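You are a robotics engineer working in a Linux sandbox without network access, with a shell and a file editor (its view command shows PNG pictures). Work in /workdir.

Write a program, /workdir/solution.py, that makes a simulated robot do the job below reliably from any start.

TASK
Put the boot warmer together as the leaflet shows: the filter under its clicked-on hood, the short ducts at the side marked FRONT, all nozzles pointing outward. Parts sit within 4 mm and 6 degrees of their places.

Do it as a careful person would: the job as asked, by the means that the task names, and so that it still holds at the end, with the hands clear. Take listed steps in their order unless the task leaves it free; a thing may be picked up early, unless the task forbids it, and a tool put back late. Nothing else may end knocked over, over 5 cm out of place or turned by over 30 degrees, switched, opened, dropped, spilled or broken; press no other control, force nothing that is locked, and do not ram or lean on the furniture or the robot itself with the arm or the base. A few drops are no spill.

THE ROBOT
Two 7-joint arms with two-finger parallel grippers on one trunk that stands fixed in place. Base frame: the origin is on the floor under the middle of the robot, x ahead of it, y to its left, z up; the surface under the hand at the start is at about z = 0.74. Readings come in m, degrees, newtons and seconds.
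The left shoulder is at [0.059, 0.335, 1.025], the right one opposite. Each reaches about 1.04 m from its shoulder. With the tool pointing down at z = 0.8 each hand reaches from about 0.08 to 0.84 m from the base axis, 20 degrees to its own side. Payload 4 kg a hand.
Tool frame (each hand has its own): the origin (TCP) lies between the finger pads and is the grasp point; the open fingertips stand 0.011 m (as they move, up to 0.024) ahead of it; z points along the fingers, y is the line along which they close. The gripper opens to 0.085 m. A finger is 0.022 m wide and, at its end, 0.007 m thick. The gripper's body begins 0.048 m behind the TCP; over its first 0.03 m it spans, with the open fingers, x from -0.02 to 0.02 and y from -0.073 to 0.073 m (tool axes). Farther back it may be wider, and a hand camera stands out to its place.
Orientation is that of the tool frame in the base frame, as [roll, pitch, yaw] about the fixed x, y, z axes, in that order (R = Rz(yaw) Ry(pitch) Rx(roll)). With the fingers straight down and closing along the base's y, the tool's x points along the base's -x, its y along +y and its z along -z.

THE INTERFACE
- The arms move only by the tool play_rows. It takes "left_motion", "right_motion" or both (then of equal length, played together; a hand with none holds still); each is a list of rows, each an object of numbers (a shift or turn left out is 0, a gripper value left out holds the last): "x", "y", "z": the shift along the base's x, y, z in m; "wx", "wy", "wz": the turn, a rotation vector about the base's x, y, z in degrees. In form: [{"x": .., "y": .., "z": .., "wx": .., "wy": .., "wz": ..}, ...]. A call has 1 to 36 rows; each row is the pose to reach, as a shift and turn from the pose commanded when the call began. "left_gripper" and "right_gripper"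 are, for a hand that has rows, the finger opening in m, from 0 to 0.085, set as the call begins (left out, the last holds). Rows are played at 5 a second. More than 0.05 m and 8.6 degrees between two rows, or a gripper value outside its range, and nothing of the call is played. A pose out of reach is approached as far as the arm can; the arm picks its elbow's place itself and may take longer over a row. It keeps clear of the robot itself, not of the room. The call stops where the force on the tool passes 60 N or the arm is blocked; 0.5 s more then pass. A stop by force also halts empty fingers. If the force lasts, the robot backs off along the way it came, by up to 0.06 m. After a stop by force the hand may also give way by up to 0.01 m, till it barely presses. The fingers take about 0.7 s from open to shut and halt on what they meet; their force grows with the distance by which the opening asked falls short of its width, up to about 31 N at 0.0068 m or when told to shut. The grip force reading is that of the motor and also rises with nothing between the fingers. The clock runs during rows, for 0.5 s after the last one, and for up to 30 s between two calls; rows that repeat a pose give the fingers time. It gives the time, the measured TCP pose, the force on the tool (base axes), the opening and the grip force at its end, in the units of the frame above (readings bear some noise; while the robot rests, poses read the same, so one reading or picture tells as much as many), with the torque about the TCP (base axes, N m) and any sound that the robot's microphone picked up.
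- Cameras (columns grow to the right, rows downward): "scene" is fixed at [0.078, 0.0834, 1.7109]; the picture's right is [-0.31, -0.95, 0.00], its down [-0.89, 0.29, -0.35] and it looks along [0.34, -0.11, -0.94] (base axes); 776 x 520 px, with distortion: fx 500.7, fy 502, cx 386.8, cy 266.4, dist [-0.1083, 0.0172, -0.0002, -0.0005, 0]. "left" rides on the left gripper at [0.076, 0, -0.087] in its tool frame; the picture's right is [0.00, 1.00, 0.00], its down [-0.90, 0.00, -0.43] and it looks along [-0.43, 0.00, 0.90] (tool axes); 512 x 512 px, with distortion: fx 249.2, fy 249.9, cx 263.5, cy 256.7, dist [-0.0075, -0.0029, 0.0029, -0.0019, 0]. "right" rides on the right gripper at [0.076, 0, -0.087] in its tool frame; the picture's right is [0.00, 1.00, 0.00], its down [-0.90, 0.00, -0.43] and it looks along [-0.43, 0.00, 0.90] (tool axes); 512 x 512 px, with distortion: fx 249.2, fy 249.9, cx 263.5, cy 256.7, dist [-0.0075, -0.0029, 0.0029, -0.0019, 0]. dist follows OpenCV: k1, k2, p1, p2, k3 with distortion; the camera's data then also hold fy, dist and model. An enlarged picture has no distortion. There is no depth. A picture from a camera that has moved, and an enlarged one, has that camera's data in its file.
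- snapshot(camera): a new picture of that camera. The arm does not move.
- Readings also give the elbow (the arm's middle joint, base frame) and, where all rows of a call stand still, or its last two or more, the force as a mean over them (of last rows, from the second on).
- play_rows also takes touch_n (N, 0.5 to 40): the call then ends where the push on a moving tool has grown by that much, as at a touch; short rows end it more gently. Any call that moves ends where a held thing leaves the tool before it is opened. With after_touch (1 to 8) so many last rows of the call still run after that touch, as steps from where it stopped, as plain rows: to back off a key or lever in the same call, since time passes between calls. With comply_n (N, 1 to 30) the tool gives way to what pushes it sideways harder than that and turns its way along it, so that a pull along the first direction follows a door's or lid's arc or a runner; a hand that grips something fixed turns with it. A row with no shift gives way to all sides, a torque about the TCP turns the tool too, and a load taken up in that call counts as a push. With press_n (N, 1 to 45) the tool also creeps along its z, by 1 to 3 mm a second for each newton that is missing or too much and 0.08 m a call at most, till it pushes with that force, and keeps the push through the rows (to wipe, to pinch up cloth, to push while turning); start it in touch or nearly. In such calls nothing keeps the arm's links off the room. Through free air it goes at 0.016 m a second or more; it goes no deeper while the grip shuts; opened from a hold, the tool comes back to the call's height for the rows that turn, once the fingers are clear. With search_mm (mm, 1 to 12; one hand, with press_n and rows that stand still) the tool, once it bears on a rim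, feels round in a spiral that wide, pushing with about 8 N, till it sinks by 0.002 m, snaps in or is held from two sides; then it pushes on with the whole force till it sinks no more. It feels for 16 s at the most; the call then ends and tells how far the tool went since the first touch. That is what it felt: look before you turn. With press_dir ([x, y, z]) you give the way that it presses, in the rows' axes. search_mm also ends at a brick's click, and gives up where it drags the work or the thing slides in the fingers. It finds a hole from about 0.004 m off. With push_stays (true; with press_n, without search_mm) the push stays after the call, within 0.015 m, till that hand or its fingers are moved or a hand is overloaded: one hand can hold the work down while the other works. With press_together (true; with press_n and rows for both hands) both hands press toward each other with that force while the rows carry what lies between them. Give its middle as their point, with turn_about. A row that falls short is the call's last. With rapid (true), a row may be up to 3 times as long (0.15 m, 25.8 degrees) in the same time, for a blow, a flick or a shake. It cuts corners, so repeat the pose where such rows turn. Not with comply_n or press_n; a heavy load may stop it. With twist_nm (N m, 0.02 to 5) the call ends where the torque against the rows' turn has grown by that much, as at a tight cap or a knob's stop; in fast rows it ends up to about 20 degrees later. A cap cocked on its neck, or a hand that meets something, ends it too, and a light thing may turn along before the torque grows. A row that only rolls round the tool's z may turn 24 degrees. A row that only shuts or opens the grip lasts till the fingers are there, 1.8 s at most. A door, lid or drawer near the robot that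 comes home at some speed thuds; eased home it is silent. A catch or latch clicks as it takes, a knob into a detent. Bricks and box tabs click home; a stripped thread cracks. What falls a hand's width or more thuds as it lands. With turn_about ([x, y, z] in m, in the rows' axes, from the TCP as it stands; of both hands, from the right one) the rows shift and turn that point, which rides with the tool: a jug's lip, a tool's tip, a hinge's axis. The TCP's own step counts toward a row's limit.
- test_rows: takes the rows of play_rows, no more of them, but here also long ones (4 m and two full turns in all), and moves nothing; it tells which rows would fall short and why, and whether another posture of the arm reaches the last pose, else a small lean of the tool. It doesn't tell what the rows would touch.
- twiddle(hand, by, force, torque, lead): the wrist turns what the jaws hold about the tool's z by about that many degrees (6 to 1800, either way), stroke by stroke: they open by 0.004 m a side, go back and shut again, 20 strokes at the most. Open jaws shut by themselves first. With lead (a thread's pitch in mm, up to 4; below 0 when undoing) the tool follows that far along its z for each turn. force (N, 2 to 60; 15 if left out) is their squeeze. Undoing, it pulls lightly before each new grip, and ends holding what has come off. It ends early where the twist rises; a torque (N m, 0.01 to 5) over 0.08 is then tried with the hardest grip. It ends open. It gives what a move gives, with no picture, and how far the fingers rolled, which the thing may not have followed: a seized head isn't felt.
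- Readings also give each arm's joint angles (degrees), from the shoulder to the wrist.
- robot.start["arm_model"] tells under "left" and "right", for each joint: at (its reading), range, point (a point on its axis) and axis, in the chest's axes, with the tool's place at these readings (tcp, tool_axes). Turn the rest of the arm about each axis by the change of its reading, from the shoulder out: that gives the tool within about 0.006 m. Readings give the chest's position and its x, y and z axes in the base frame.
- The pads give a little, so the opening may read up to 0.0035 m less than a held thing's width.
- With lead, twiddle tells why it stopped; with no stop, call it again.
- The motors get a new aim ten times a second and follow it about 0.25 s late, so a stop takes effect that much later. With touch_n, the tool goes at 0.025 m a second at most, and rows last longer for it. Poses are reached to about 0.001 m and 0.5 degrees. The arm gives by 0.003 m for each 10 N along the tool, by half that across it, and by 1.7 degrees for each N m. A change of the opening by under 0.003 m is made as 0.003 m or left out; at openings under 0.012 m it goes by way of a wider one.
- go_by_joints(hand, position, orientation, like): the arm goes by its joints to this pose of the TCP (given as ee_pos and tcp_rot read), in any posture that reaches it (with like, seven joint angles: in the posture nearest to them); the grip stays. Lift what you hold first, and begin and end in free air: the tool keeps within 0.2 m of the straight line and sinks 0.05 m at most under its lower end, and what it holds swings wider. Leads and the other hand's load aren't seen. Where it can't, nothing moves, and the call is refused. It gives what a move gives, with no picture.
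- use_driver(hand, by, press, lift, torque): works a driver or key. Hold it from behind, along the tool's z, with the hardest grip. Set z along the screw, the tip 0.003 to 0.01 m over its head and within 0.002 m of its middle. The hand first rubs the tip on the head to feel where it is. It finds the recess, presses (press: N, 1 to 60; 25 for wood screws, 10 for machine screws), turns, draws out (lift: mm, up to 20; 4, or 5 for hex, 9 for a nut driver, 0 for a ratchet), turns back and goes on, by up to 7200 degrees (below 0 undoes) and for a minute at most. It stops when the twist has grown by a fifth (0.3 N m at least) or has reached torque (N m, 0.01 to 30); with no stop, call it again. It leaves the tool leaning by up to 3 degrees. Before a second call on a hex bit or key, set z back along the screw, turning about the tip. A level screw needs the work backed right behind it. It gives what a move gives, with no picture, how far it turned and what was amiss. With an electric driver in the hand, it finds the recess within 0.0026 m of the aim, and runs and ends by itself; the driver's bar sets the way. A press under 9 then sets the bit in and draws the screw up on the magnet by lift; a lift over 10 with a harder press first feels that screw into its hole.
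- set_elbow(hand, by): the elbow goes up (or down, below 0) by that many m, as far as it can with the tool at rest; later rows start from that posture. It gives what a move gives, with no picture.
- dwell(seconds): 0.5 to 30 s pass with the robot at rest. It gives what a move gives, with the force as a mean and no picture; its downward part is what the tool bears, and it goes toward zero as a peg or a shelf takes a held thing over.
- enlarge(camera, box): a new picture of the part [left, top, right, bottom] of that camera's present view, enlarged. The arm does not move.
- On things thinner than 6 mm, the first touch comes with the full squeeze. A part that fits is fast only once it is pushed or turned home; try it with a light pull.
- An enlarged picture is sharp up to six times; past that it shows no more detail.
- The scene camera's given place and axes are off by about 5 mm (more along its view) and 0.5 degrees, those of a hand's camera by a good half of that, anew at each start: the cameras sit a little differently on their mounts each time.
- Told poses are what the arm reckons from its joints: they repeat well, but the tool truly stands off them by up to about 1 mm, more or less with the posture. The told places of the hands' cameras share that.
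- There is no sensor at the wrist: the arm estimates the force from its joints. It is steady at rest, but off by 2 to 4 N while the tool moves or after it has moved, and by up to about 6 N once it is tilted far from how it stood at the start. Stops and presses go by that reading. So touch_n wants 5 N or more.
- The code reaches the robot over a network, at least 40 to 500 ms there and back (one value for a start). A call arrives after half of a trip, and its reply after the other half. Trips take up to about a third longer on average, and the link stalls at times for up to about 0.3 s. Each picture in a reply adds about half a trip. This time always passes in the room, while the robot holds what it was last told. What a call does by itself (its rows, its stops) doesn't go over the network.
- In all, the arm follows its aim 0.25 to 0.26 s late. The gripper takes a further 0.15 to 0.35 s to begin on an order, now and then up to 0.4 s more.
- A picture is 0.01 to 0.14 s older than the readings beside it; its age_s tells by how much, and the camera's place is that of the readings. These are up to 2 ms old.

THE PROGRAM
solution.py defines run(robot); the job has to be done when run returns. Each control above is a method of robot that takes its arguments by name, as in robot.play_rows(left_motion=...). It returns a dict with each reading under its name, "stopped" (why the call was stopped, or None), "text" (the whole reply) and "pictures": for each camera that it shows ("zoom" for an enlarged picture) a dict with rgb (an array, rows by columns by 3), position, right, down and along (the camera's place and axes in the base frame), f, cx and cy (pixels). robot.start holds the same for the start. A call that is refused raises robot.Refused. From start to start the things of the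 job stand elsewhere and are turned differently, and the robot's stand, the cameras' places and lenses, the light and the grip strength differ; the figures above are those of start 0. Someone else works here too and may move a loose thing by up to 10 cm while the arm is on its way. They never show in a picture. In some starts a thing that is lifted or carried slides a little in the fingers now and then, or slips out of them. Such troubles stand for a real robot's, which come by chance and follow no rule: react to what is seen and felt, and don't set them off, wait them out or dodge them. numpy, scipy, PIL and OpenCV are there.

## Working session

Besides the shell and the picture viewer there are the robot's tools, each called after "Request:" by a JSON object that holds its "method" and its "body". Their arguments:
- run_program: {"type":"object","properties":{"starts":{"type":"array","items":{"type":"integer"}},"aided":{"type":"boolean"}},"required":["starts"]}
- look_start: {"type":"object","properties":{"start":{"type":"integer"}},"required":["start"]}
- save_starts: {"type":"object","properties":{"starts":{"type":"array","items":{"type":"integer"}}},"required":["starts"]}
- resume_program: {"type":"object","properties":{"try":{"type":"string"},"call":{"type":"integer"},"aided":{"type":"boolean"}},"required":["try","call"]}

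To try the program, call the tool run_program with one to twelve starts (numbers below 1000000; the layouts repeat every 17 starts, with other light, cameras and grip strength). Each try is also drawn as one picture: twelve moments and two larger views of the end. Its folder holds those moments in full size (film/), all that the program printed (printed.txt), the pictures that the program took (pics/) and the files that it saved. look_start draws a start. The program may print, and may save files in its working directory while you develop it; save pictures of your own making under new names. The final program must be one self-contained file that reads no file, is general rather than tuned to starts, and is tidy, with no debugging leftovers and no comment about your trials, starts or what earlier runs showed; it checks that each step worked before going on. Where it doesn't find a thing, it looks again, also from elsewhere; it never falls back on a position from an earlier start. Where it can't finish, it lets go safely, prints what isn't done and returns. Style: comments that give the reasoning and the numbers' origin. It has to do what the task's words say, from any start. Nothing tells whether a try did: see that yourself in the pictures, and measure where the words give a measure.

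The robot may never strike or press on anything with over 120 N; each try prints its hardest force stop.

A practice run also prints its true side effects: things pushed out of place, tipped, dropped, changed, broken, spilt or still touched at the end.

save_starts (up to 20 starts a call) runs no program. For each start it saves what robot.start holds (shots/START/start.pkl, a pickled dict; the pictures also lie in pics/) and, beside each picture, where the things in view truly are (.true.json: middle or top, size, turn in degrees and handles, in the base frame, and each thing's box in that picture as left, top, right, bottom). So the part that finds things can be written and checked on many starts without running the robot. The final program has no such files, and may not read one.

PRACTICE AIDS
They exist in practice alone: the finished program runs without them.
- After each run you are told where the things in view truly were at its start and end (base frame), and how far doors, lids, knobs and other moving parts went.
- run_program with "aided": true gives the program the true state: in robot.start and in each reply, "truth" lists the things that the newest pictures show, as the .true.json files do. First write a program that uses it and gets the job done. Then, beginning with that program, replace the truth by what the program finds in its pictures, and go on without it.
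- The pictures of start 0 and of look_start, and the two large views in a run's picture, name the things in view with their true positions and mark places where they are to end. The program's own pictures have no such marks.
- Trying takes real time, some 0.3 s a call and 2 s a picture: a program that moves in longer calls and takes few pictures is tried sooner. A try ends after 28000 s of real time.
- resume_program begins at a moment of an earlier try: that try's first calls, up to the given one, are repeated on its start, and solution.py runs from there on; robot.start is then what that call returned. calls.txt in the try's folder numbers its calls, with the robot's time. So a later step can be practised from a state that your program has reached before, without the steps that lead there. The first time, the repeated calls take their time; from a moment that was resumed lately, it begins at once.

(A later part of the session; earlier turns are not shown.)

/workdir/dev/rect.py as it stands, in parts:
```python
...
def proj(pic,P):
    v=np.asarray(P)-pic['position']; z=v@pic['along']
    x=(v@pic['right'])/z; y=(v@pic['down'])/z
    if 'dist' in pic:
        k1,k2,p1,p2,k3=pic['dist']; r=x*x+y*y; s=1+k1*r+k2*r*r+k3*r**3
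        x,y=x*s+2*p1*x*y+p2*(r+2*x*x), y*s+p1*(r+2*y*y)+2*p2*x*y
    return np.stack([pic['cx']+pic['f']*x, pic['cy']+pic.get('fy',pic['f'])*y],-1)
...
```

```bash
cd /workdir && cat dev/fitbase.py && python3 -c "
import pickle
d=pickle.load(open('runs/009_start102/survey.pkl','rb'))
for e in d: print(e['tag'],e['cam'],{k:(v.shape if hasattr(v,'shape') else v) for k,v in e['pic'].items()})
print(d[0]['r'].keys())
print(d[0]['truth'])
"
```

```text
from geo import *
np.set_printoptions(suppress=True,linewidth=200)
L=[l for l in pickle.load(open('../runs/004_start2/log.pkl','rb')) if l['tag']=='base']
def model(g):
    parts=[rectseg(0,0,g[0],g[1],0,30),rectseg(0,0,g[2],g[3],0)]+[rectseg(a*g[4],b*g[5],g[6],g[7],0) for a in(-1,1) for b in(-1,1)]
    return np.vstack([p[0] for p in parts])*1e-3,np.vstack([p[1] for p in parts])
for hand in ('left','right'):
    V=[l for l in L if l['hand']==hand]
    imgs=[gaussian_filter(l['pic']['rgb'].astype(float),(.7,.7,0)) for l in V]
    x=np.r_[528,60,-99, np.zeros(6), 100,78,8,31,64,40,15,21, 0.]
    def P(x,l):
        p,t=model(x[9:]); R=Rot.from_euler('z',x[2],degrees=True).as_matrix()
        w=p@R.T+[x[0]*1e-3,x[1]*1e-3,0.796+x[17]*1e-3]; c=corr(l['pic'],x[3:9])
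        a=proj(c,w); b=proj(c,w+t@R.T*1e-3); d=b-a; d/=np.linalg.norm(d,axis=1)[:,None]
        return a,np.stack([-d[:,1],d[:,0]],1)
    for rng in (10,8,5,3,2,2):
        M=[]
        for l,im in zip(V,imgs):
            a,n=P(x,l); s,g=findedge(im,a,n,rng); ok=(g>5)&(a.min(1)>5)&(a.max(1)<505)
            M.append((a+s[:,None]*n,n,ok))
        def res(x): return np.concatenate([(((P(x,l)[0]-m)*n).sum(1))[ok] for l,(m,n,ok) in zip(V,M)]+[x[17:]*100,(x[9:11]-[99.8,77.8])*100,x[3:6]/3*3,x[6:9]/0.3*3])
        r=least_squares(res,x,loss="soft_l1",f_scale=1); x=r.x
    print(hand,np.round(x,2),'rms',np.sqrt(np.mean(r.fun**2)),np.median(abs(r.fun)))
    # per view base pose
    for l,(m,n,ok) in zip(V,M):
        r=least_squares(lambda y:((P(np.r_[y[:3],x[3:17],y[3]],l)[0]-m)*n).sum(1)[ok],np.r_[x[:3],0],loss='soft_l1',f_scale=.3)
        print('   ',np.round(r.x,2),np.median(abs(r.fun)))
    np.save(f'cal2_{hand}.npy',x)
    R=Rot.from_euler('z',x[2],degrees=True).as_matrix()
    if hand=='left': save(np.hstack([rectify(corr(V[k]['pic'],x[3:9]),[x[0]*1e-3,x[1]*1e-3,.796],R[:,0],R[:,1],(-20,105),(-85,40),5,1.0) for k in (0,3)]))
scene scene {'position': (3,), 'right': (3,), 'down': (3,), 'along': (3,), 'f': 779.6, 'cx': 494.1, 'cy': 176.0, 'age_s': 0.062, 'rgb': (519, 776, 3)}
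survey right {'position': (3,), 'right': (3,), 'down': (3,), 'along': (3,), 'f': 239.5, 'cx': 261.4, 'cy': 260.1, 'age_s': 0.046, 'rgb': (512, 512, 3)}
cal right {'position': (3,), 'right': (3,), 'down': (3,), 'along': (3,), 'f': 672.0, 'cx': -77.1, 'cy': 460.1, 'age_s': 0.043, 'rgb': (512, 512, 3)}
survey right {'position': (3,), 'right': (3,), 'down': (3,), 'along': (3,), 'f': 239.5, 'cx': 261.4, 'cy': 260.1, 'age_s': 0.027, 'rgb': (512, 512, 3)}
cal right {'position': (3,), 'right': (3,), 'down': (3,), 'along': (3,), 'f': 543.4, 'cx': 256.4, 'cy': 563.5, 'age_s': 0.023, 'rgb': (512, 512, 3)}
survey right {'position': (3,), 'right': (3,), 'down': (3,), 'along': (3,), 'f': 239.5, 'cx': 261.4, 'cy': 260.1, 'age_s': 0.041, 'rgb': (512, 512, 3)}
cal right {'position': (3,), 'right': (3,), 'down': (3,), 'along': (3,), 'f': 903.0, 'cx': 255.4, 'cy': 186.7, 'age_s': 0.038, 'rgb': (512, 512, 3)}
survey left {'position': (3,), 'right': (3,), 'down': (3,), 'along': (3,), 'f': 239.5, 'cx': 261.4, 'cy': 260.1, 'age_s': 0.047, 'rgb': (512, 512, 3)}
cal left {'position': (3,), 'right': (3,), 'down': (3,), 'along': (3,), 'f': 684.0, 'cx': 589.7, 'cy': 459.1, 'age_s': 0.044, 'rgb': (512, 512, 3)}
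survey left {'position': (3,), 'right': (3,), 'down': (3,), 'along': (3,), 'f': 239.5, 'cx': 261.4, 'cy': 260.1, 'age_s': 0.028, 'rgb': (512, 512, 3)}
cal left {'position': (3,), 'right': (3,), 'down': (3,), 'along': (3,), 'f': 546.2, 'cx': 253.1, 'cy': 559.4, 'age_s': 0.024, 'rgb': (512, 512, 3)}
survey left {'position': (3,), 'right': (3,), 'down': (3,), 'along': (3,), 'f': 239.5, 'cx': 261.4, 'cy': 260.1, 'age_s': 0.026, 'rgb': (512, 512, 3)}
cal left {'position': (3,), 'right': (3,), 'down': (3,), 'along': (3,), 'f': 903.0, 'cx': 255.4, 'cy': 179.3, 'age_s': 0.022, 'rgb': (512, 512, 3)}
dict_keys(['stopped', 't', 'left_ee_pos', 'left_tcp_rot', 'left_contact_force', 'left_ft_torque', 'left_finger_gap', 'left_finger_force', 'left_joint angles', 'left_elbow', 'right_ee_pos', 'right_tcp_rot', 'right_contact_force', 'right_ft_torque', 'right_finger_gap', 'right_finger_force', 'right_joint angles', 'right_elbow', "left joints allow a turn about the tool's z of", 'chest position', 'chest axes'])
[{'name': 'boot warmer base', 'centre': [0.524, 0.057, 0.768], 'size': [0.2, 0.156, 0.056], 'yaw': -173.0, 'tilt': 0, 'foot_top_z': [0.74, 0.796]}, {'name': 'long air duct', 'centre': [0.55, 0.181, 0.8], 'size': [0.033, 0.045, 0.121], 'yaw': -88.0, 'tilt': 0, 'foot_top_z': [0.74, 0.861]}, {'name': 'orange nozzle', 'centre': [0.441, 0.187, 0.784], 'size': [0.033, 0.068, 0.088], 'yaw': -84.0, 'tilt': 0, 'foot_top_z': [0.74, 0.828]}, {'name': 'long air duct', 'centre': [0.518, -0.12, 0.8], 'size': [0.033, 0.045, 0.121], 'yaw': -124.0, 'tilt': 0, 'foot_top_z': [0.74, 0.861]}, {'name': 'orange nozzle', 'centre': [0.456, -0.111, 0.784], 'size': [0.033, 0.068, 0.088], 'yaw': -176.0, 'tilt': 0, 'foot_top_z': [0.74, 0.828]}, {'name': 'short air duct', 'centre': [0.56, 0.283, 0.773], 'size':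 [0.033, 0.045, 0.066], 'yaw': -102.0, 'tilt': 0, 'foot_top_z': [0.74, 0.806]}, {'name': 'orange nozzle', 'centre': [0.34, 0.197, 0.784], 'size': [0.033, 0.068, 0.088], 'yaw': -67.0, 'tilt': 0, 'foot_top_z': [0.74, 0.828]}, {'name': 'short air duct', 'centre': [0.61, -0.128, 0.773], 'size': [0.033, 0.045, 0.066], 'yaw': -94.0, 'tilt': 0, 'foot_top_z': [0.74, 0.806]}, {'name': 'orange nozzle', 'centre': [0.403, -0.194, 0.784], 'size': [0.033, 0.068, 0.088], 'yaw': -104.0, 'tilt': 0, 'foot_top_z': [0.74, 0.828]}, {'name': 'charcoal filter', 'centre': [0.354, 0.127, 0.765], 'size': [0.014, 0.06, 0.05], 'yaw': -59.0, 'tilt': 0, 'foot_top_z': [0.74, 0.79]}, {'name': 'filter hood', 'centre': [0.365, -0.034, 0.75], 'size': [0.025, 0.071, 0.021], 'yaw': -158.0, 'tilt': 0, 'foot_top_z': [0.74, 0.761]}, {'name': 'silver stud', 'centre': [0.359, -0.542, 0.762], 'size': [0.018, 0.018, 0.02], 'yaw': -90.0, 'tilt': 0, 'foot_top_z': [0.753, 0.772]}, {'name': 'yellow toe cleat', 'centre': [0.359, -0.425, 0.762], 'size': [0.015, 0.015, 0.018], 'yaw': -90.0, 'tilt': 0, 'foot_top_z': [0.752, 0.771]}, {'name': 'red heel stud', 'centre': [0.359, -0.38, 0.765], 'size': [0.018, 0.018, 0.024], 'yaw': -90.0, 'tilt': 0, 'foot_top_z': [0.753, 0.777]}, {'name': 'long stud block', 'centre': [0.359, -0.61, 0.749], 'size': [0.175, 0.044, 0.018], 'yaw': -90.0, 'tilt': 0, 'foot_top_z': [0.74, 0.758]}, {'name': 'short stud block', 'centre': [0.359, -0.38, 0.749], 'size': [0.13, 0.044, 0.018], 'yaw': -90.0, 'tilt': 0, 'foot_top_z': [0.74, 0.758]}]
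```

```bash
cd /workdir && cat > dev/showsurvey.py <<'E'
import sys,pickle,numpy as np,cv2
d=pickle.load(open(f'/workdir/runs/009_start{sys.argv[1]}/survey.pkl','rb'))
ims=[e['pic']['rgb'] for e in d if e['tag']=='survey']
s=d[0]['pic']['rgb']
top=np.hstack(ims[:3]); mid=np.hstack(ims[3:])
bot=np.zeros((519,1536,3),np.uint8); bot[:,:776]=s
cal=[e['pic']['rgb'] for e in d if e['tag']=='cal']
bot[:512,776:776+512]=cal[0]
cv2.imwrite('/tmp/m.png',np.vstack([top,mid,bot])[...,::-1])
E
python3 dev/showsurvey.py 102
```

```text
(no output)
```

View /tmp/m.png

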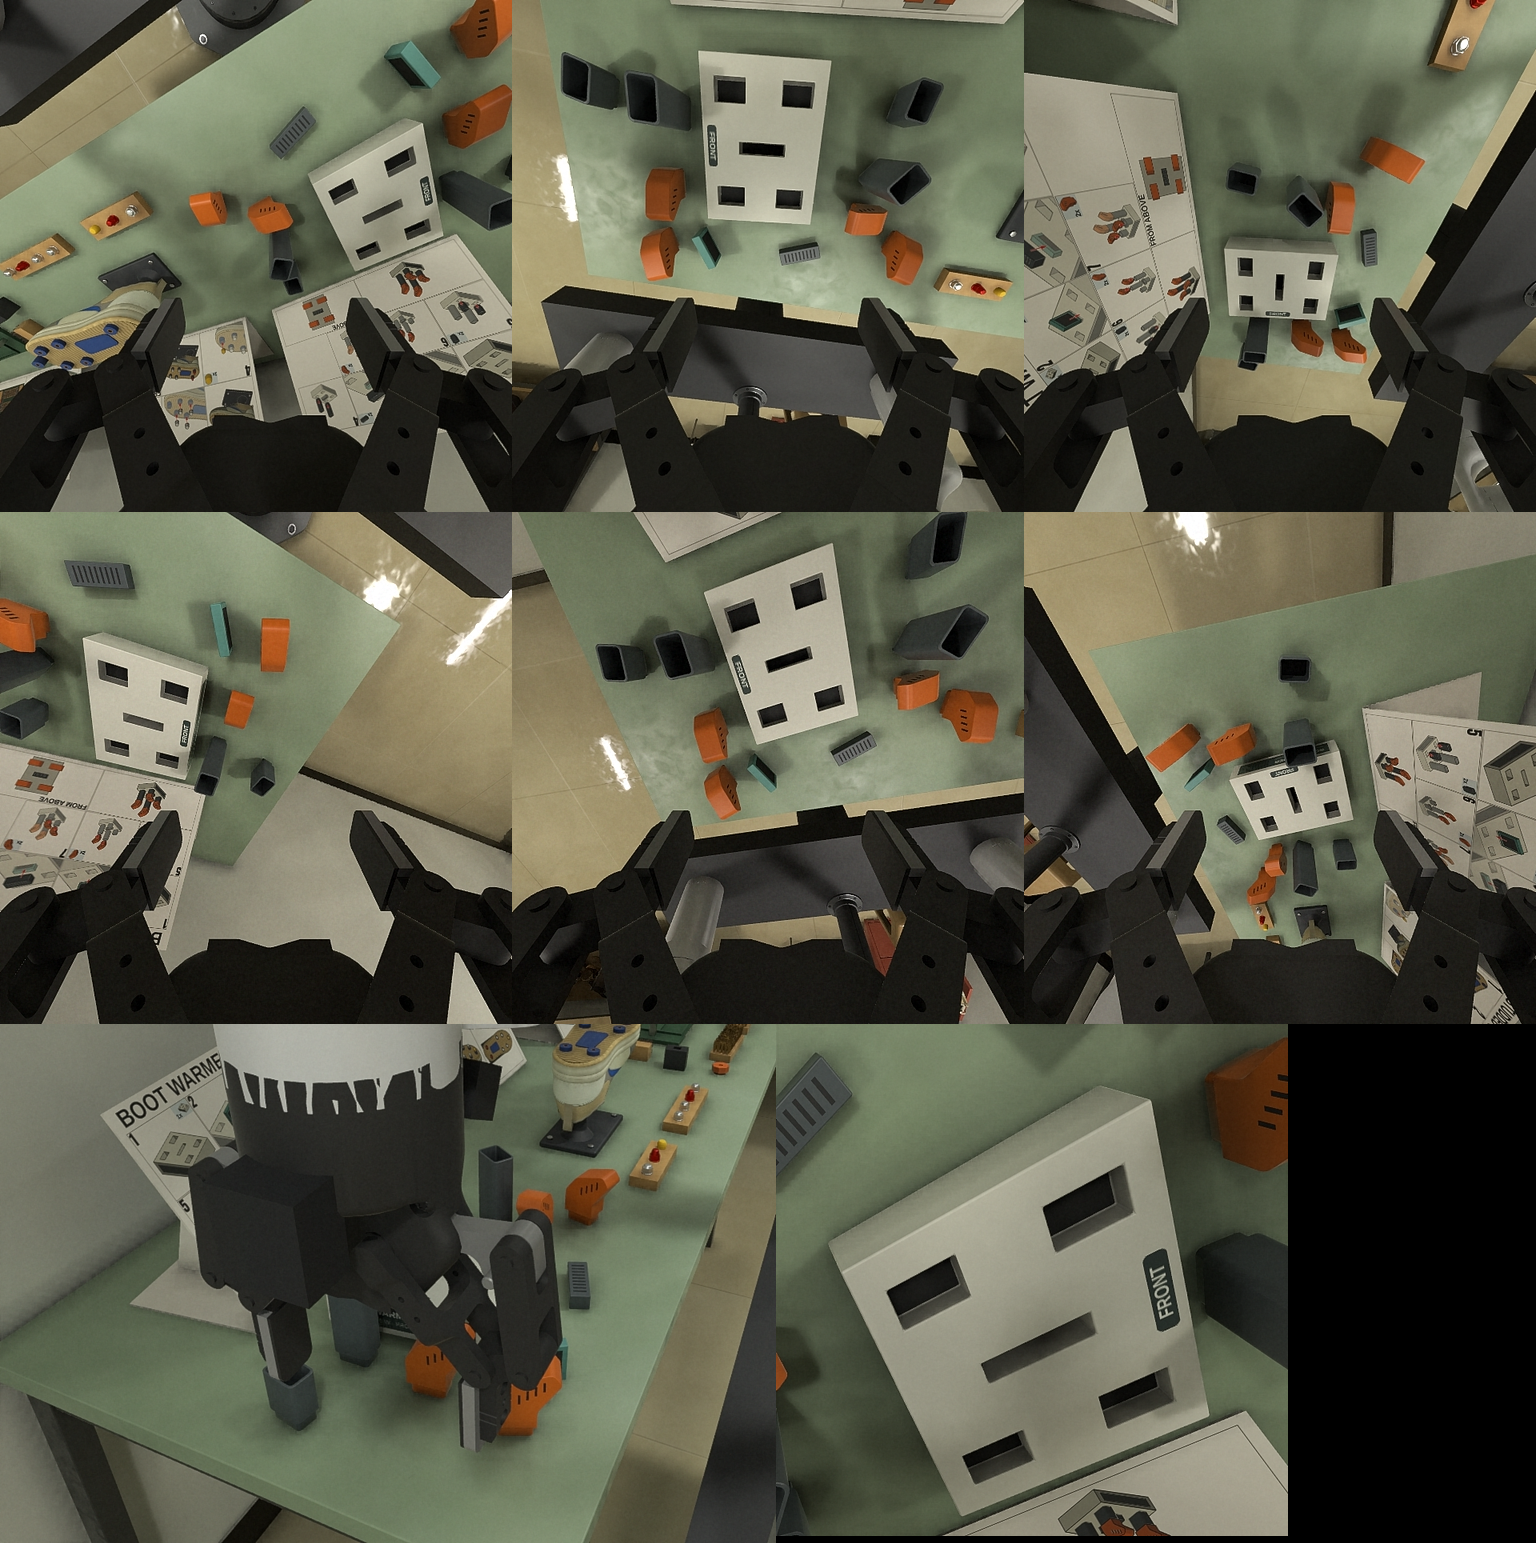

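```bash
cd /workdir && cat > dev/layouts.py <<'E'
import json,glob,numpy as np
NAMES={'boot warmer base':'base','long air duct':'long','short air duct':'short','orange nozzle':'nozzle','charcoal filter':'filter','filter hood':'hood'}
def layout(k):
    T={}
    for f in glob.glob(f'/workdir/shots/{k}/pics/*.true.json'):
        j=json.load(open(f)); j=j if isinstance(j,list) else j.get('things',j)
        for t in j: T[(t['name'],tuple(t['centre']))]=t
    return list(T.values())
if __name__=='__main__':
  for k in range(17):
    L=layout(k); s=''
    b=[t for t in L if t['name']=='boot warmer base'][0]
    n=0
    for t in L:
        if t['name'] in NAMES:
            n+=1
            c=np.array(t['centre'][:2]); d=[np.linalg.norm(c-[0.059,y]) for y in(.335,-.335)]; i=int(np.argmin(d))
            v=c-[0.059,(.335,-.335)[i]]; a=(np.degrees(np.arctan2(v[1],v[0]))-t['yaw'])%180; a=min(a,180-a)
            if min(d)>0.69: s+=f" {NAMES[t['name']]}({d[i]:.3f},{'LR'[i]},{a:.0f})"
    P=np.array([t['centre'][:2] for t in L if t['name'] in NAMES])
    lf=[(t['centre'][:2],t['yaw']) for t in L if 'leaflet' in t['name']]
    print(k,n,b['centre'][:2],b['yaw'],'x',P[:,0].min(),P[:,0].max(),'y',P[:,1].min(),P[:,1].max(),lf,s)
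E
python3 dev/layouts.py; python3 -c "
import sys; sys.path.insert(0,'dev')
from layouts import *
for t in layout(5): print(t['name'],t['centre'],t['size'],t['yaw'])
"
```

```text
0 11 [0.524, 0.057] -173.0 x 0.34 0.61 y -0.194 0.283 [([0.788, 0.0], -82.0)] 
1 11 [0.467, 0.01] -88.0 x 0.279 0.581 y -0.283 0.233 [([0.746, -0.08], -87.0)] 
2 11 [0.528, 0.06] -99.0 x 0.379 0.628 y -0.228 0.31 [([0.787, 0.105], -95.0)] 
3 11 [0.555, 0.026] -96.0 x 0.33 0.676 y -0.232 0.286 [] 
4 11 [0.548, -0.091] 95.0 x 0.318 0.603 y -0.357 0.141 [([0.769, -0.118], -85.0)] 
5 11 [0.64, 0.091] -44.0 x 0.344 0.87 y -0.194 0.26 [([0.871, 0.156], -45.0)]  long(0.811,R,68) short(0.846,R,56) nozzle(0.698,R,48)
6 11 [0.519, -0.109] -86.0 x 0.258 0.553 y -0.385 0.145 [] 
7 11 [0.563, 0.115] -100.0 x 0.371 0.625 y -0.136 0.36 [([0.823, 0.122], -102.0)] 
8 11 [0.527, -0.114] -96.0 x 0.329 0.594 y -0.409 0.161 [([0.741, -0.196], -92.0)] 
9 11 [0.633, 0.077] -60.0 x 0.399 0.868 y -0.208 0.269 []  long(0.732,R,40) short(0.843,R,23) nozzle(0.722,R,49)
10 11 [0.468, -0.013] -101.0 x 0.266 0.547 y -0.251 0.239 [([0.718, 0.04], -81.0)] 
11 11 [0.611, 0.055] -47.0 x 0.395 0.828 y -0.197 0.226 []  long(0.738,R,82) short(0.797,R,51) nozzle(0.706,R,83)
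12 11 [0.534, 0.125] -10.0 x 0.318 0.62 y -0.101 0.361 [([0.779, 0.014], -93.0)] 
13 11 [0.49, -0.009] -7.0 x 0.269 0.547 y -0.279 0.184 [([0.717, -0.074], -89.0)] 
14 11 [0.596, 0.073] 134.0 x 0.343 0.829 y -0.196 0.29 [([0.77, 0.29], -44.0)]  long(0.766,R,38) short(0.812,R,42)
15 11 [0.493, 0.019] -98.0 x 0.277 0.546 y -0.29 0.239 [([0.718, 0.047], -84.0)] 
16 11 [0.557, 0.121] -85.0 x 0.315 0.617 y -0.085 0.353 [([0.781, 0.024], -94.0)] 
boot warmer base [0.64, 0.091, 0.768] [0.2, 0.156, 0.056] -44.0
long air duct [0.595, 0.26, 0.8] [0.033, 0.045, 0.121] -25.0
orange nozzle [0.404, 0.039, 0.784] [0.033, 0.068, 0.088] -55.0
long air duct [0.806, -0.019, 0.8] [0.033, 0.045, 0.121] -89.0
orange nozzle [0.648, -0.146, 0.784] [0.033, 0.068, 0.088] -34.0
short air duct [0.421, 0.189, 0.773] [0.033, 0.045, 0.066] -66.0
orange nozzle [0.344, 0.138, 0.784] [0.033, 0.068, 0.088] -15.0
short air duct [0.87, -0.094, 0.773] [0.033, 0.045, 0.066] 141.0
orange nozzle [0.743, -0.194, 0.784] [0.033, 0.068, 0.088] -36.0
charcoal filter [0.496, -0.062, 0.765] [0.014, 0.06, 0.05] 98.0
filter hood [0.55, -0.137, 0.75] [0.025, 0.071, 0.021] -4.0
boot warmer leaflet [0.871, 0.156, 0.873] [0.42, 0.193, 0.265] -45.0
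```

```bash
cd /workdir && python3 dev/showsurvey.py 107
```

```text
(no output)
```

View /tmp/m.png

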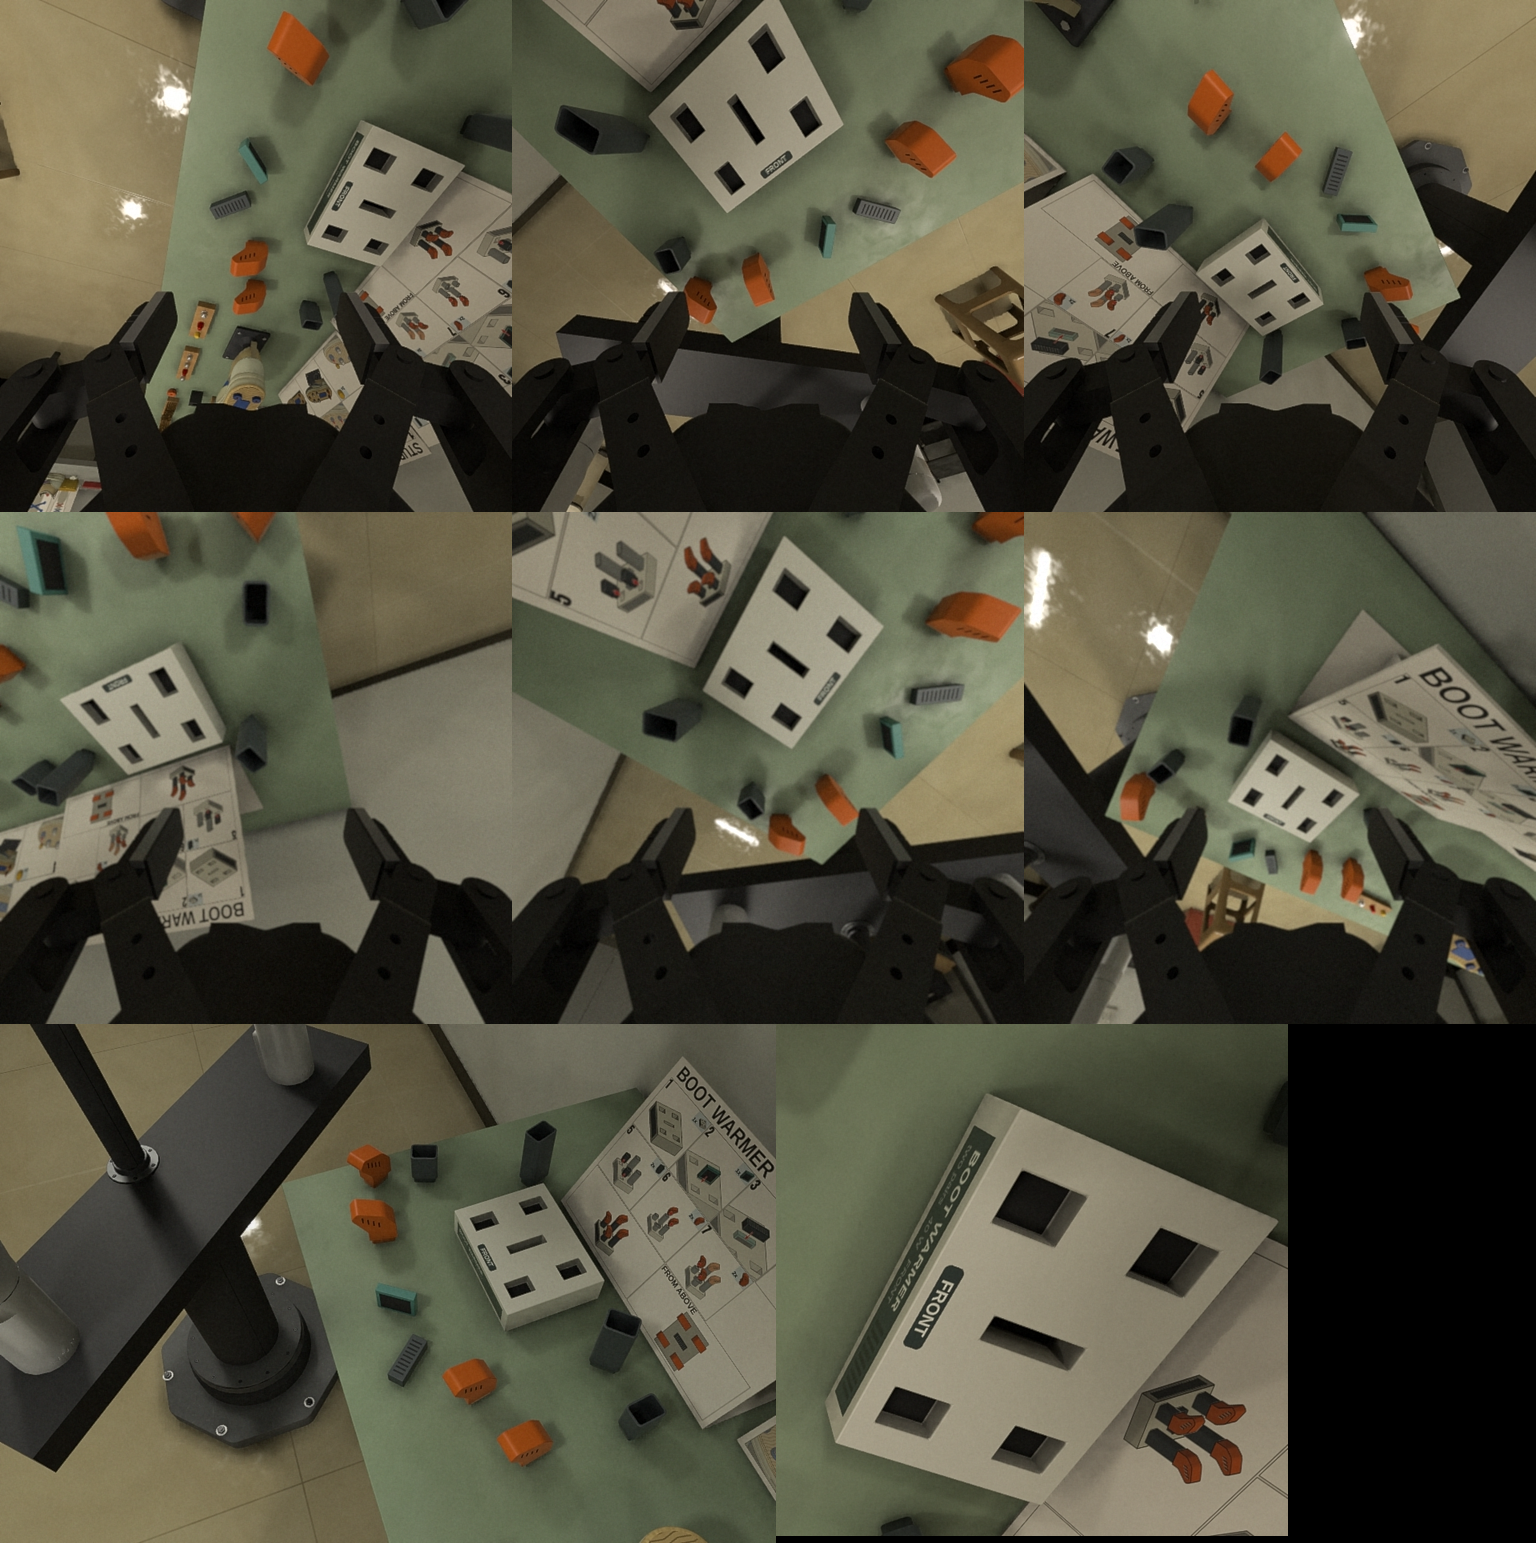

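```bash
mkdir -p /workdir/dev/src && cd /workdir/dev && cat > src/a_shapes.py <<'E'
"""Put the boot warmer together as its leaflet shows.

The hand cameras survey the table, and models of the base and the ten parts are
fitted to the pictures. The places are then filled in the leaflet's order. Every
pick and every insertion is preceded by a close look and followed by a check;
whatever fails a check leads to a new survey, and the work goes on from what is
really there. Lengths are in metres unless marked MM, angles in degrees, and a
pose is a 4 x 4 matrix in the robot's base frame.
"""
import functools
import itertools

import cv2
import numpy as np
from scipy import ndimage
from scipy.spatial import ConvexHull
from scipy.spatial.transform import Rotation

MM = 0.001
TABLE_Z = 0.74
X, Y, Z = np.eye(3)
SIDE = {"left": 1, "right": -1}


class Trouble(Exception):
    """A step did not go as expected, so the table has to be looked over again."""


# ---------------------------------------------------------------- geometry

def pose_of(position=(0, 0, 0), rotation=np.eye(3)):
    pose = np.eye(4)
    pose[:3, :3], pose[:3, 3] = rotation, position
    return pose


def turn(axis, degrees):
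    return Rotation.from_rotvec(np.multiply(axis, degrees), degrees=True).as_matrix()


def shifted(pose, shift):
    return pose_of(shift) @ pose


def inverse(pose):
    return np.linalg.inv(pose)


def carry(pose, points):
    return points @ pose[:3, :3].T + pose[:3, 3]


def unit(vectors):
    return vectors / (np.linalg.norm(vectors, axis=-1, keepdims=True) + 1e-12)


def wrap(degrees):
    return (degrees + 180) % 360 - 180


def bearing(vector):
    return np.degrees(np.arctan2(vector[1], vector[0]))


def turn_between(a, b):
    """Rotation vector (degrees, base axes) that takes pose a's axes to pose b's."""
    return Rotation.from_matrix(b[:3, :3] @ a[:3, :3].T).as_rotvec(degrees=True)


def apart(a, b):
    """Distance and angle between two poses."""
    return np.linalg.norm(a[:3, 3] - b[:3, 3]), np.linalg.norm(turn_between(a, b))


def box(xs, ys, zs):
    return list(itertools.product(xs, ys, zs))


def rounded(half_x, half_y, radius):
    """Anticlockwise outline of a rectangle with rounded corners."""
    angles = np.radians([a + b for a in (0, 90, 180, 270) for b in (0, 30, 60, 90)])
    corners = np.repeat([(1, 1), (-1, 1), (-1, -1), (1, -1)], 4, axis=0)
    return corners * [half_x - radius, half_y - radius] + radius * np.c_[np.cos(angles), np.sin(angles)]


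def prism(outline, *heights):
    return [(x, y, z) for x, y in outline for z in heights]


def patch(centre, along, across):
    """Corners of a rectangle on a face whose outward normal is along x across."""
    return [centre + a * along + b * across for a, b in ((1, 1), (-1, 1), (-1, -1), (1, -1))]


class Shape:
    """A union of convex solids with dark patches (holes, slits) on its faces, given in mm.

    Points sampled along the edges serve both for matching pictures and for
    collision tests: two convex solids overlap only if an edge of one enters the other.
    """

    def __init__(self, solids, patches=(), spacing=2.5):
        self.solids = [np.array(solid, float) * MM for solid in solids]
        self.planes, edges = [], []
        for corners in self.solids:
            hull = ConvexHull(corners)
            self.planes.append(np.unique(hull.equations.round(7), axis=0))
            normals = hull.equations[:, :3]
            for i, (triangle, neighbours) in enumerate(zip(hull.simplices, hull.neighbors)):
                edges += [(*corners[np.delete(triangle, k)], normals[i], normals[j], np.zeros(3))
                          for k, j in enumerate(neighbours) if j > i and normals[i] @ normals[j] < 0.9999]
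        for corners in patches:
            corners = np.array(corners, float) * MM
            normal = unit(np.cross(corners[1] - corners[0], corners[2] - corners[1]))
            edges += [(a, b, normal, normal, unit(np.cross(normal, b - a)))
                      for a, b in zip(corners, np.roll(corners, -1, axis=0))]
        samples = []
        for a, b, first, second, dark in edges:
            count = int(np.ceil(np.linalg.norm(b - a) / (spacing * MM)))
            samples += [(a + (b - a) * (i + 0.5) / count, unit(b - a), first, second, dark) for i in range(count)]
        points, tangents, first, second, dark = np.array(samples).transpose(1, 0, 2)
        # Where two solids meet, their edges are no edges of the whole.
        step = 0.1 * MM * (first - second)
        real = (np.minimum(self.distance(points + step), self.distance(points - step)) > -0.01 * MM)
        self.points, self.tangents, self.dark_side = points[real], tangents[real], dark[real]
        self.normals = first[real], second[real]
        self.corners = np.vstack(self.solids)
        self.centre = (self.corners.min(0) + self.corners.max(0)) / 2
        self.radius = np.linalg.norm(self.corners - self.centre, axis=1).max()

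    def distance(self, points):
        """Signed distance of points from the shape (a lower bound beside its edges)."""
        return np.min([(points @ p[:, :3].T + p[:, 3]).max(-1) for p in self.planes], axis=0)

    def entry(self, origin, points, grow):
        """Where rays from origin enter the grown shape: 1 at the given points, inf for a miss."""
        nearest = np.full(len(points), np.inf)
        for planes in self.planes:
            slope = (points - origin) @ planes[:, :3].T + 1e-12
            crossing = (grow - planes[:, :3] @ origin - planes[:, 3]) / slope
            enter = np.where(slope < 0, crossing, 0).max(1)
            leave = np.where(slope > 0, crossing, np.inf).min(1)
            nearest = np.minimum(nearest, np.where(enter < leave, enter, np.inf))
        return nearest


class Body:
    """A shape at a pose; kind names its entry in SHAPES, or is None for a hand."""

    def __init__(self, kind, pose, shape=None):
        self.kind, self.pose, self.shape = kind, pose, shape or SHAPES[kind]

    def at(self, pose):
        return Body(self.kind, pose, self.shape)

    @property
    def centre(self):
        return carry(self.pose, self.shape.centre)

    @property
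    def corners(self):
        return carry(self.pose, self.shape.corners)

    def entry(self, origin, points, grow=0.0):
        local = inverse(self.pose)
        return self.shape.entry(carry(local, origin), carry(local, points), grow)

    def clearance(self, others, limit=20 * MM):
        """Smallest gap to the other bodies, counted up to limit."""
        for other in others:
            for a, b in ((self, other), (other, self)):
                points = carry(inverse(b.pose) @ a.pose, a.shape.points)
                low, high = b.shape.corners.min(0) - limit, b.shape.corners.max(0) + limit
                points = points[((points > low) & (points < high)).all(1)]
                if len(points):
                    limit = min(limit, b.shape.distance(points).min())
                if limit < 0:
                    return limit
        return limit


# ---------------------------------------------------------------- the things
# Sizes in mm, measured in close pictures. Each frame has its origin in the middle
# of the underside as assembled. The base's FRONT and a nozzle's mouth lie toward -y.

BASE_TOP = 56
SOCKET_X, SOCKET_Y = 64, 42
SPIGOT = 16
SOCKETS = [(sx * SOCKET_X, sy * SOCKET_Y) for sy in (1, -1) for sx in (1, -1)]
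LABEL = np.array([0, -66, BASE_TOP])


def duct_shape(height):
    return Shape([prism(rounded(12.8, 18.8, 4), 0, SPIGOT), prism(rounded(16.3, 22.3, 6), SPIGOT, height)],
                 [prism(rounded(13.7, 19.7, 4), height)])


def nozzle_shape():
    collar = [(-22.5, SPIGOT), (22.5, SPIGOT), (22.5, 37), (-22.5, 37)]
    head = [(-22.5, 37), (22.5, 37), (22.5, 46.5), (21, 52.5), (19, 56), (9, 71), (6, 74.3), (2, 76),
            (-33.5, 87.6), (-38.4, 84.7), (-43.3, 78), (-44.8, 74.5), (-43.3, 70)]
    slits = [patch(np.array([side * 16.3, y, z]), 1.2 * side * Y, 6 * Z) for side in (1, -1)
             for y, z in ((-28.5, 72), (-20.3, 66.6), (-12.2, 61.2), (-4, 55.8))]
    bodies = [[(x, y, z) for y, z in profile for x in (-16.3, 16.3)] for profile in (collar, head)]
    return Shape([prism(rounded(12.8, 18.8, 4), 0, SPIGOT)] + bodies, slits)


SHAPES = {
    "base": Shape([box((-99.8, 99.8), (-77.8, 77.8), (0, BASE_TOP))],
                  [patch(np.array([x, y, BASE_TOP]), 13.5 * X, 19.45 * Y) for x, y in SOCKETS]
                  + [patch(BASE_TOP * Z, 7.7 * X, 30.75 * Y)], spacing=3.5),
    "filter": Shape([box((-7, 7), (-30, 30), (0, 50))],
                    [patch(25 * Z + 7 * side * X, 24 * side * Y, 19 * Z) for side in (1, -1)]),
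    "hood": Shape([box((-12.5, 12.5), (-35.5, 35.5), (0, 21))],
                  [patch(21 * Z + 6.5 * i * Y, 8 * X, 1.25 * Y) for i in range(-4, 5)]),
    "long duct": duct_shape(121),
    "short duct": duct_shape(66),
    "nozzle": nozzle_shape(),
}


def finger_reach(gap):
    """How far the fingertips stand ahead of the TCP: they swing on 57 mm links."""
    return (24 - 57.15 + np.sqrt(57.15 ** 2 - (gap / MM / 2 - 6) ** 2)) * MM


@functools.cache
def hand_shape(gap_mm):
    """The hand in its tool frame, from the data sheet and from pictures of one hand by the other."""
    inner, tip = gap_mm / 2, finger_reach(gap_mm * MM) / MM
    solids = [box((-20, 20), (-43, 43), (-96, -46)),              # palm
              prism(rounded(42, 42, 24), -310, -96),              # wrist
              box((-55, -32), (-16, 16), (-121, -80)),            # plug
              box((62, 98), (-13, 13), (-135, -79)),              # camera
              box((30, 75), (-46, 46), (-163, -135))]             # its mount
    for s in (1, -1):
        finger = [(0, 0), (7, 0), (14, -9), (14, -37.5), (0, -37.5)]
        links = [(inner, tip - 37.5), (inner + 16, tip - 37.5), (inner + 30, tip - 47),
                 (73, -65), (73, -95), (8, -95), (8, -55)]
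        solids.append([(x, s * (inner + y), tip + z) for x in (-11, 11) for y, z in finger])
        solids.append([(x, s * y, z) for x in (-20, 20) for y, z in links])
    return Shape(solids, spacing=5)


def hand_body(tool, gap):
    return Body(None, tool, hand_shape(int(round(gap / MM))))
E
cat > devutil.py <<'E'
import pickle,glob,numpy as np,cv2,sys,importlib,types,os
from scipy.spatial.transform import Rotation
def source():
    return '\n\n'.join(open(f).read().rstrip('\n')+'\n' for f in sorted(glob.glob('/workdir/dev/src/*.py')))
def load():
    open('/tmp/sol.py','w').write(source()); sys.path.insert(0,'/tmp')
    import sol; return sol
KIND={'boot warmer base':'base','long air duct':'long duct','short air duct':'short duct','orange nozzle':'nozzle','charcoal filter':'filter','filter hood':'hood'}
def truth_bodies(S,truth):
    out=[]
    for t in truth:
        if t['name'] in KIND:
            k=KIND[t['name']]; R=S.turn(S.Z,t['yaw']); c=np.array(t['centre'])
            b=S.Body(k,S.pose_of(c-R@S.SHAPES[k].centre,R)); b.tilt=t['tilt']; b.true_centre=c; out.append(b)
    return out
def survey_data(n):
    d=pickle.load(open(glob.glob(f'/workdir/runs/00[89]_start{n}/survey.pkl')[0],'rb'))
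    T={}
    for e in d:
        for t in e['truth'] or []: T[(t['name'],tuple(t['centre']))]=t
    return d,list(T.values())
STARTS=[102,103,105,106,107,108,109,110,111,113,116,117]
def save(im,f='/tmp/m.png'): cv2.imwrite(f,np.ascontiguousarray(im[...,::-1]))
def bright(im,g=1.5): return (255*(im/255.)**(1/g)).astype(np.uint8)
def tile(ims,cols):
    ims=list(ims)
    while len(ims)%cols: ims.append(np.zeros_like(ims[0]))
    return np.vstack([np.hstack(ims[i:i+cols]) for i in range(0,len(ims),cols)])
E
cat > colstat.py <<'E'
from devutil import *
from rect import proj
S=load()
np.set_printoptions(suppress=True,precision=2,linewidth=200)
canvas=np.zeros((900,900,3),np.uint8); canvas2=np.zeros((600,900,3),np.uint8)
COL={'base':(255,255,255),'filter':(0,255,255),'hood':(255,0,255),'long duct':(90,90,255),'short duct':(90,90,255),'nozzle':(255,128,0),'rest':(0,130,0)}
for n in STARTS:
    d,T=survey_data(n); B=truth_bodies(S,T)
    if len(B)!=11: print(n,'bodies',len(B))
    for cam in ('left','right'):
        acc={}; tabs=[]
        for e in d:
            if e['tag']!='survey' or e['cam']!=cam: continue
            pic=e['pic']; im=np.log(cv2.GaussianBlur(pic['rgb'].astype(np.float32),(0,0),1.0)+4)
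            f=np.dstack([im[...,0]-im[...,1],im[...,2]-im[...,1],im.mean(2)])
            lab=np.full((512,512),-1,np.int32)
            for i in np.argsort([-np.linalg.norm(b.centre-pic['position']) for b in B]):
                b=B[i]
                for s in b.shape.solids:
                    cv2.fillConvexPoly(lab,cv2.convexHull(proj(pic,S.carry(b.pose,s)).round().astype(np.int32)),int(i))
            lab[270:]=-2
            for i,b in enumerate(B):
                m=cv2.erode((lab==i).astype(np.uint8),np.ones((7,7)))>0
                acc.setdefault(b.kind,[]).append(f[m])
            m=cv2.erode((lab==-1).astype(np.uint8),np.ones((9,9)))>0
            acc.setdefault('rest',[]).append(f[m]); g=f[m]; g=g[(g[:,0]<-.05)&(g[:,1]<-.1)]; tabs.append(np.median(g,0))
        t=np.mean(tabs,0)
        print(n,cam,'table',t,np.std(tabs,0),{k[:3]:(np.median(np.vstack(v),0)-t).round(2).tolist() for k,v in acc.items() if k in('base','long duct','filter','nozzle')})
        for k in ['rest','base','nozzle','filter','long duct','short duct','hood']:
            v=np.vstack(acc[k])-t; v=v[np.random.permutation(len(v))[:(4000 if k=='rest' else 500)]]
            if not len(v): continue
            u=np.clip((v[:,0]*400+350).astype(int),0,899); w=np.clip((-v[:,1]*400+300).astype(int),0,899); canvas[w,u]=COL[k]
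            u=np.clip(((v[:,0]+v[:,1])*400+350).astype(int),0,899); w=np.clip((-v[:,2]*150+150).astype(int),0,599); canvas2[w,u]=COL[k]
for a in np.arange(-.8,1.4,.2):
    x=int(a*400+350); cv2.putText(canvas,f'{a:.1f}',(x-10,890),0,.4,(255,255,0)); cv2.putText(canvas2,f'{a:.1f}',(x-10,590),0,.4,(255,255,0))
for a in np.arange(-1.4,.8,.2): cv2.putText(canvas,f'{a:.1f}',(0,int(-a*400+300)+4),0,.4,(255,255,0))
for a in np.arange(-3,1,.5): cv2.putText(canvas2,f'{a:.1f}',(0,int(-a*150+150)+4),0,.4,(255,255,0))
save(np.hstack([canvas,np.vstack([canvas2,np.zeros((300,900,3),np.uint8)])]))
E
python3 colstat.py
```

```text
102 left table [-0.08 -0.24  4.72] [0.   0.01 0.1 ] {'bas': [0.10000000149011612, 0.12999999523162842, 0.4399999976158142], 'lon': [0.019999999552965164, 0.17000000178813934, -0.7900000214576721], 'noz': [0.75, -0.6100000143051147, -0.3700000047683716], 'fil': [-0.27000001072883606, 0.12999999523162842, -0.009999999776482582]}
102 right table [-0.09 -0.24  4.74] [0.   0.01 0.12] {'bas': [0.10000000149011612, 0.11999999731779099, 0.36000001430511475], 'lon': [0.009999999776482582, 0.1599999964237213, -0.8199999928474426], 'noz': [0.7300000190734863, -0.5799999833106995, -0.5799999833106995], 'fil': [-0.25, 0.10000000149011612, -0.07000000029802322]}
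103 left table [-0.09 -0.26  4.64] [0.   0.   0.06] {'bas': [0.10999999940395355, 0.12999999523162842, 0.4399999976158142], 'lon': [0.019999999552965164, 0.17000000178813934, -0.7200000286102295], 'noz': [0.7699999809265137, -0.699999988079071, -0.49000000953674316], 'fil': [-0.2800000011920929, 0.14000000059604645, -0.009999999776482582]}
103 right table [-0.07 -0.27  4.52] [0.   0.   0.07] {'bas': [0.10000000149011612, 0.11999999731779099, 0.44999998807907104], 'lon': [0.019999999552965164, 0.1599999964237213, -0.800000011920929], 'noz': [0.7599999904632568, -0.6600000262260437, -0.5400000214576721], 'fil': [-0.2800000011920929, 0.14000000059604645, -0.029999999329447746]}
105 left table [-0.08 -0.28  4.39] [0.   0.01 0.14] {'bas': [0.10000000149011612, 0.11999999731779099, 0.5], 'lon': [0.009999999776482582, 0.15000000596046448, -0.7300000190734863], 'noz': [0.75, -0.7400000095367432, -0.46000000834465027], 'fil': [-0.25, 0.12999999523162842, -0.009999999776482582]}
105 right table [-0.06 -0.31  4.45] [0.   0.   0.12] {'bas': [0.10999999940395355, 0.10999999940395355, 0.3700000047683716], 'lon': [0.019999999552965164, 0.14000000059604645, -0.8700000047683716], 'noz': [0.7599999904632568, -0.7300000190734863, -0.6600000262260437], 'fil': [-0.25, 0.09000000357627869, -0.5099999904632568]}
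106 left table [-0.05 -0.32  4.52] [0.   0.   0.03] {'bas': [0.10999999940395355, 0.12999999523162842, 0.5], 'lon': [0.029999999329447746, 0.17000000178813934, -0.6499999761581421], 'noz': [0.75, -0.6299999952316284, -0.1899999976158142], 'fil': [-0.25, 0.15000000596046448, 0.12999999523162842]}
106 right table [-0.05 -0.3   4.57] [0.   0.   0.09] {'bas': [0.10999999940395355, 0.11999999731779099, 0.3799999952316284], 'lon': [0.019999999552965164, 0.15000000596046448, -0.7599999904632568], 'noz': [0.75, -0.6600000262260437, -0.44999998807907104], 'fil': [-0.23999999463558197, 0.09000000357627869, -0.6100000143051147]}
107 left table [-0.08 -0.25  4.54] [0.   0.01 0.05] {'bas': [0.10000000149011612, 0.10999999940395355, 0.49000000953674316], 'lon': [0.009999999776482582, 0.14000000059604645, -0.75], 'noz': [0.7400000095367432, -0.6600000262260437, -0.46000000834465027], 'fil': [-0.20000000298023224, 0.10000000149011612, -0.2800000011920929]}
107 right table [-0.06 -0.27  4.53] [0.   0.   0.07] {'bas': [0.10999999940395355, 0.10999999940395355, 0.36000001430511475], 'lon': [0.009999999776482582, 0.14000000059604645, -0.8700000047683716], 'noz': [0.7699999809265137, -0.7400000095367432, -0.3499999940395355], 'fil': [-0.23000000417232513, 0.12999999523162842, 0.05999999865889549]}
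108 left table [-0.07 -0.33  4.49] [0.   0.01 0.1 ] {'bas': [0.10000000149011612, 0.11999999731779099, 0.46000000834465027], 'lon': [0.019999999552965164, 0.17000000178813934, -0.75], 'noz': [0.7599999904632568, -0.7400000095367432, -0.5199999809265137], 'fil': [-0.25, 0.14000000059604645, 0.07000000029802322]}
108 right table [-0.1  -0.28  4.45] [0.   0.01 0.09] {'bas': [0.10000000149011612, 0.10000000149011612, 0.25999999046325684], 'lon': [0.019999999552965164, 0.15000000596046448, -0.8700000047683716], 'noz': [0.7599999904632568, -0.699999988079071, -0.5400000214576721], 'fil': [-0.25999999046325684, -0.009999999776482582, -0.8399999737739563]}
109 left table [-0.13 -0.22  4.45] [0.   0.   0.01] {'bas': [0.10999999940395355, 0.11999999731779099, 0.4699999988079071], 'lon': [0.009999999776482582, 0.1599999964237213, -0.7400000095367432], 'noz': [0.7699999809265137, -0.7099999785423279, -0.5099999904632568], 'fil': [-0.27000001072883606, 0.12999999523162842, -0.07999999821186066]}
109 right table [-0.11 -0.24  4.44] [0.   0.   0.07] {'bas': [0.10000000149011612, 0.11999999731779099, 0.5], 'lon': [0.009999999776482582, 0.1599999964237213, -0.7099999785423279], 'noz': [0.7599999904632568, -0.6700000166893005, -0.5199999809265137], 'fil': [-0.30000001192092896, 0.12999999523162842, 0.05999999865889549]}
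110 left table [-0.09 -0.27  4.54] [0.   0.01 0.06] {'bas': [0.10000000149011612, 0.10999999940395355, 0.4099999964237213], 'lon': [0.019999999552965164, 0.17000000178813934, -0.6899999976158142], 'noz': [0.7599999904632568, -0.699999988079071, -0.49000000953674316], 'fil': [-0.27000001072883606, 0.12999999523162842, -0.05000000074505806]}
110 right table [-0.1  -0.25  4.53] [0.   0.01 0.08] {'bas': [0.10000000149011612, 0.09000000357627869, 0.28999999165534973], 'lon': [0.009999999776482582, 0.14000000059604645, -0.7900000214576721], 'noz': [0.7599999904632568, -0.6899999976158142, -0.4300000071525574], 'fil': [-0.27000001072883606, 0.10999999940395355, 0.10999999940395355]}
111 left table [-0.08 -0.26  4.4 ] [0.   0.   0.11] {'bas': [0.10000000149011612, 0.11999999731779099, 0.5], 'lon': [0.009999999776482582, 0.14000000059604645, -0.7900000214576721], 'noz': [0.75, -0.6299999952316284, -0.30000001192092896], 'fil': [-0.23000000417232513, 0.10000000149011612, -0.07000000029802322]}
111 right table [-0.07 -0.28  4.48] [0.   0.   0.05] {'bas': [0.10000000149011612, 0.10999999940395355, 0.33000001311302185], 'lon': [0.009999999776482582, 0.14000000059604645, -0.9599999785423279], 'noz': [0.7699999809265137, -0.7699999809265137, -0.5299999713897705], 'fil': [-0.25, 0.10999999940395355, -0.38999998569488525]}
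113 left table [-0.1  -0.24  4.63] [0.01 0.01 0.14] {'bas': [0.10000000149011612, 0.11999999731779099, 0.41999998688697815], 'lon': [0.009999999776482582, 0.14000000059604645, -0.8399999737739563], 'noz': [0.7400000095367432, -0.5899999737739563, -0.28999999165534973], 'fil': [-0.25, 0.11999999731779099, -0.03999999910593033]}
113 right table [-0.07 -0.25  4.81] [0.  0.  0.1] {'bas': [0.10000000149011612, 0.11999999731779099, 0.3499999940395355], 'lon': [0.019999999552965164, 0.14000000059604645, -0.8799999952316284], 'noz': [0.75, -0.6600000262260437, -0.38999998569488525], 'fil': [-0.25, 0.11999999731779099, -0.20999999344348907]}
116 left table [-0.11 -0.2   4.69] [0.01 0.   0.18] {'bas': [0.10000000149011612, 0.10000000149011612, 0.4399999976158142], 'lon': [0.009999999776482582, 0.15000000596046448, -1.0499999523162842], 'noz': [0.7200000286102295, -0.6100000143051147, -0.4300000071525574], 'fil': [-0.1599999964237213, 0.09000000357627869, -0.6800000071525574]}
116 right table [-0.09 -0.23  4.65] [0.   0.01 0.08] {'bas': [0.10000000149011612, 0.10999999940395355, 0.25], 'lon': [0.009999999776482582, 0.15000000596046448, -1.0299999713897705], 'noz': [0.7699999809265137, -0.7300000190734863, -0.6000000238418579], 'fil': [-0.20000000298023224, 0.07000000029802322, -0.8399999737739563]}
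117 left table [-0.06 -0.27  4.36] [0.   0.   0.08] {'bas': [0.10000000149011612, 0.11999999731779099, 0.5099999904632568], 'lon': [0.019999999552965164, 0.15000000596046448, -0.6800000071525574], 'noz': [0.7699999809265137, -0.6899999976158142, -0.4099999964237213], 'fil': [-0.27000001072883606, 0.12999999523162842, -0.009999999776482582]}
117 right table [-0.08 -0.26  4.48] [0.   0.01 0.16] {'bas': [0.10999999940395355, 0.10999999940395355, 0.41999998688697815], 'lon': [0.019999999552965164, 0.15000000596046448, -0.7099999785423279], 'noz': [0.75, -0.6600000262260437, -0.4000000059604645], 'fil': [-0.27000001072883606, 0.11999999731779099, -0.07000000029802322]}
```

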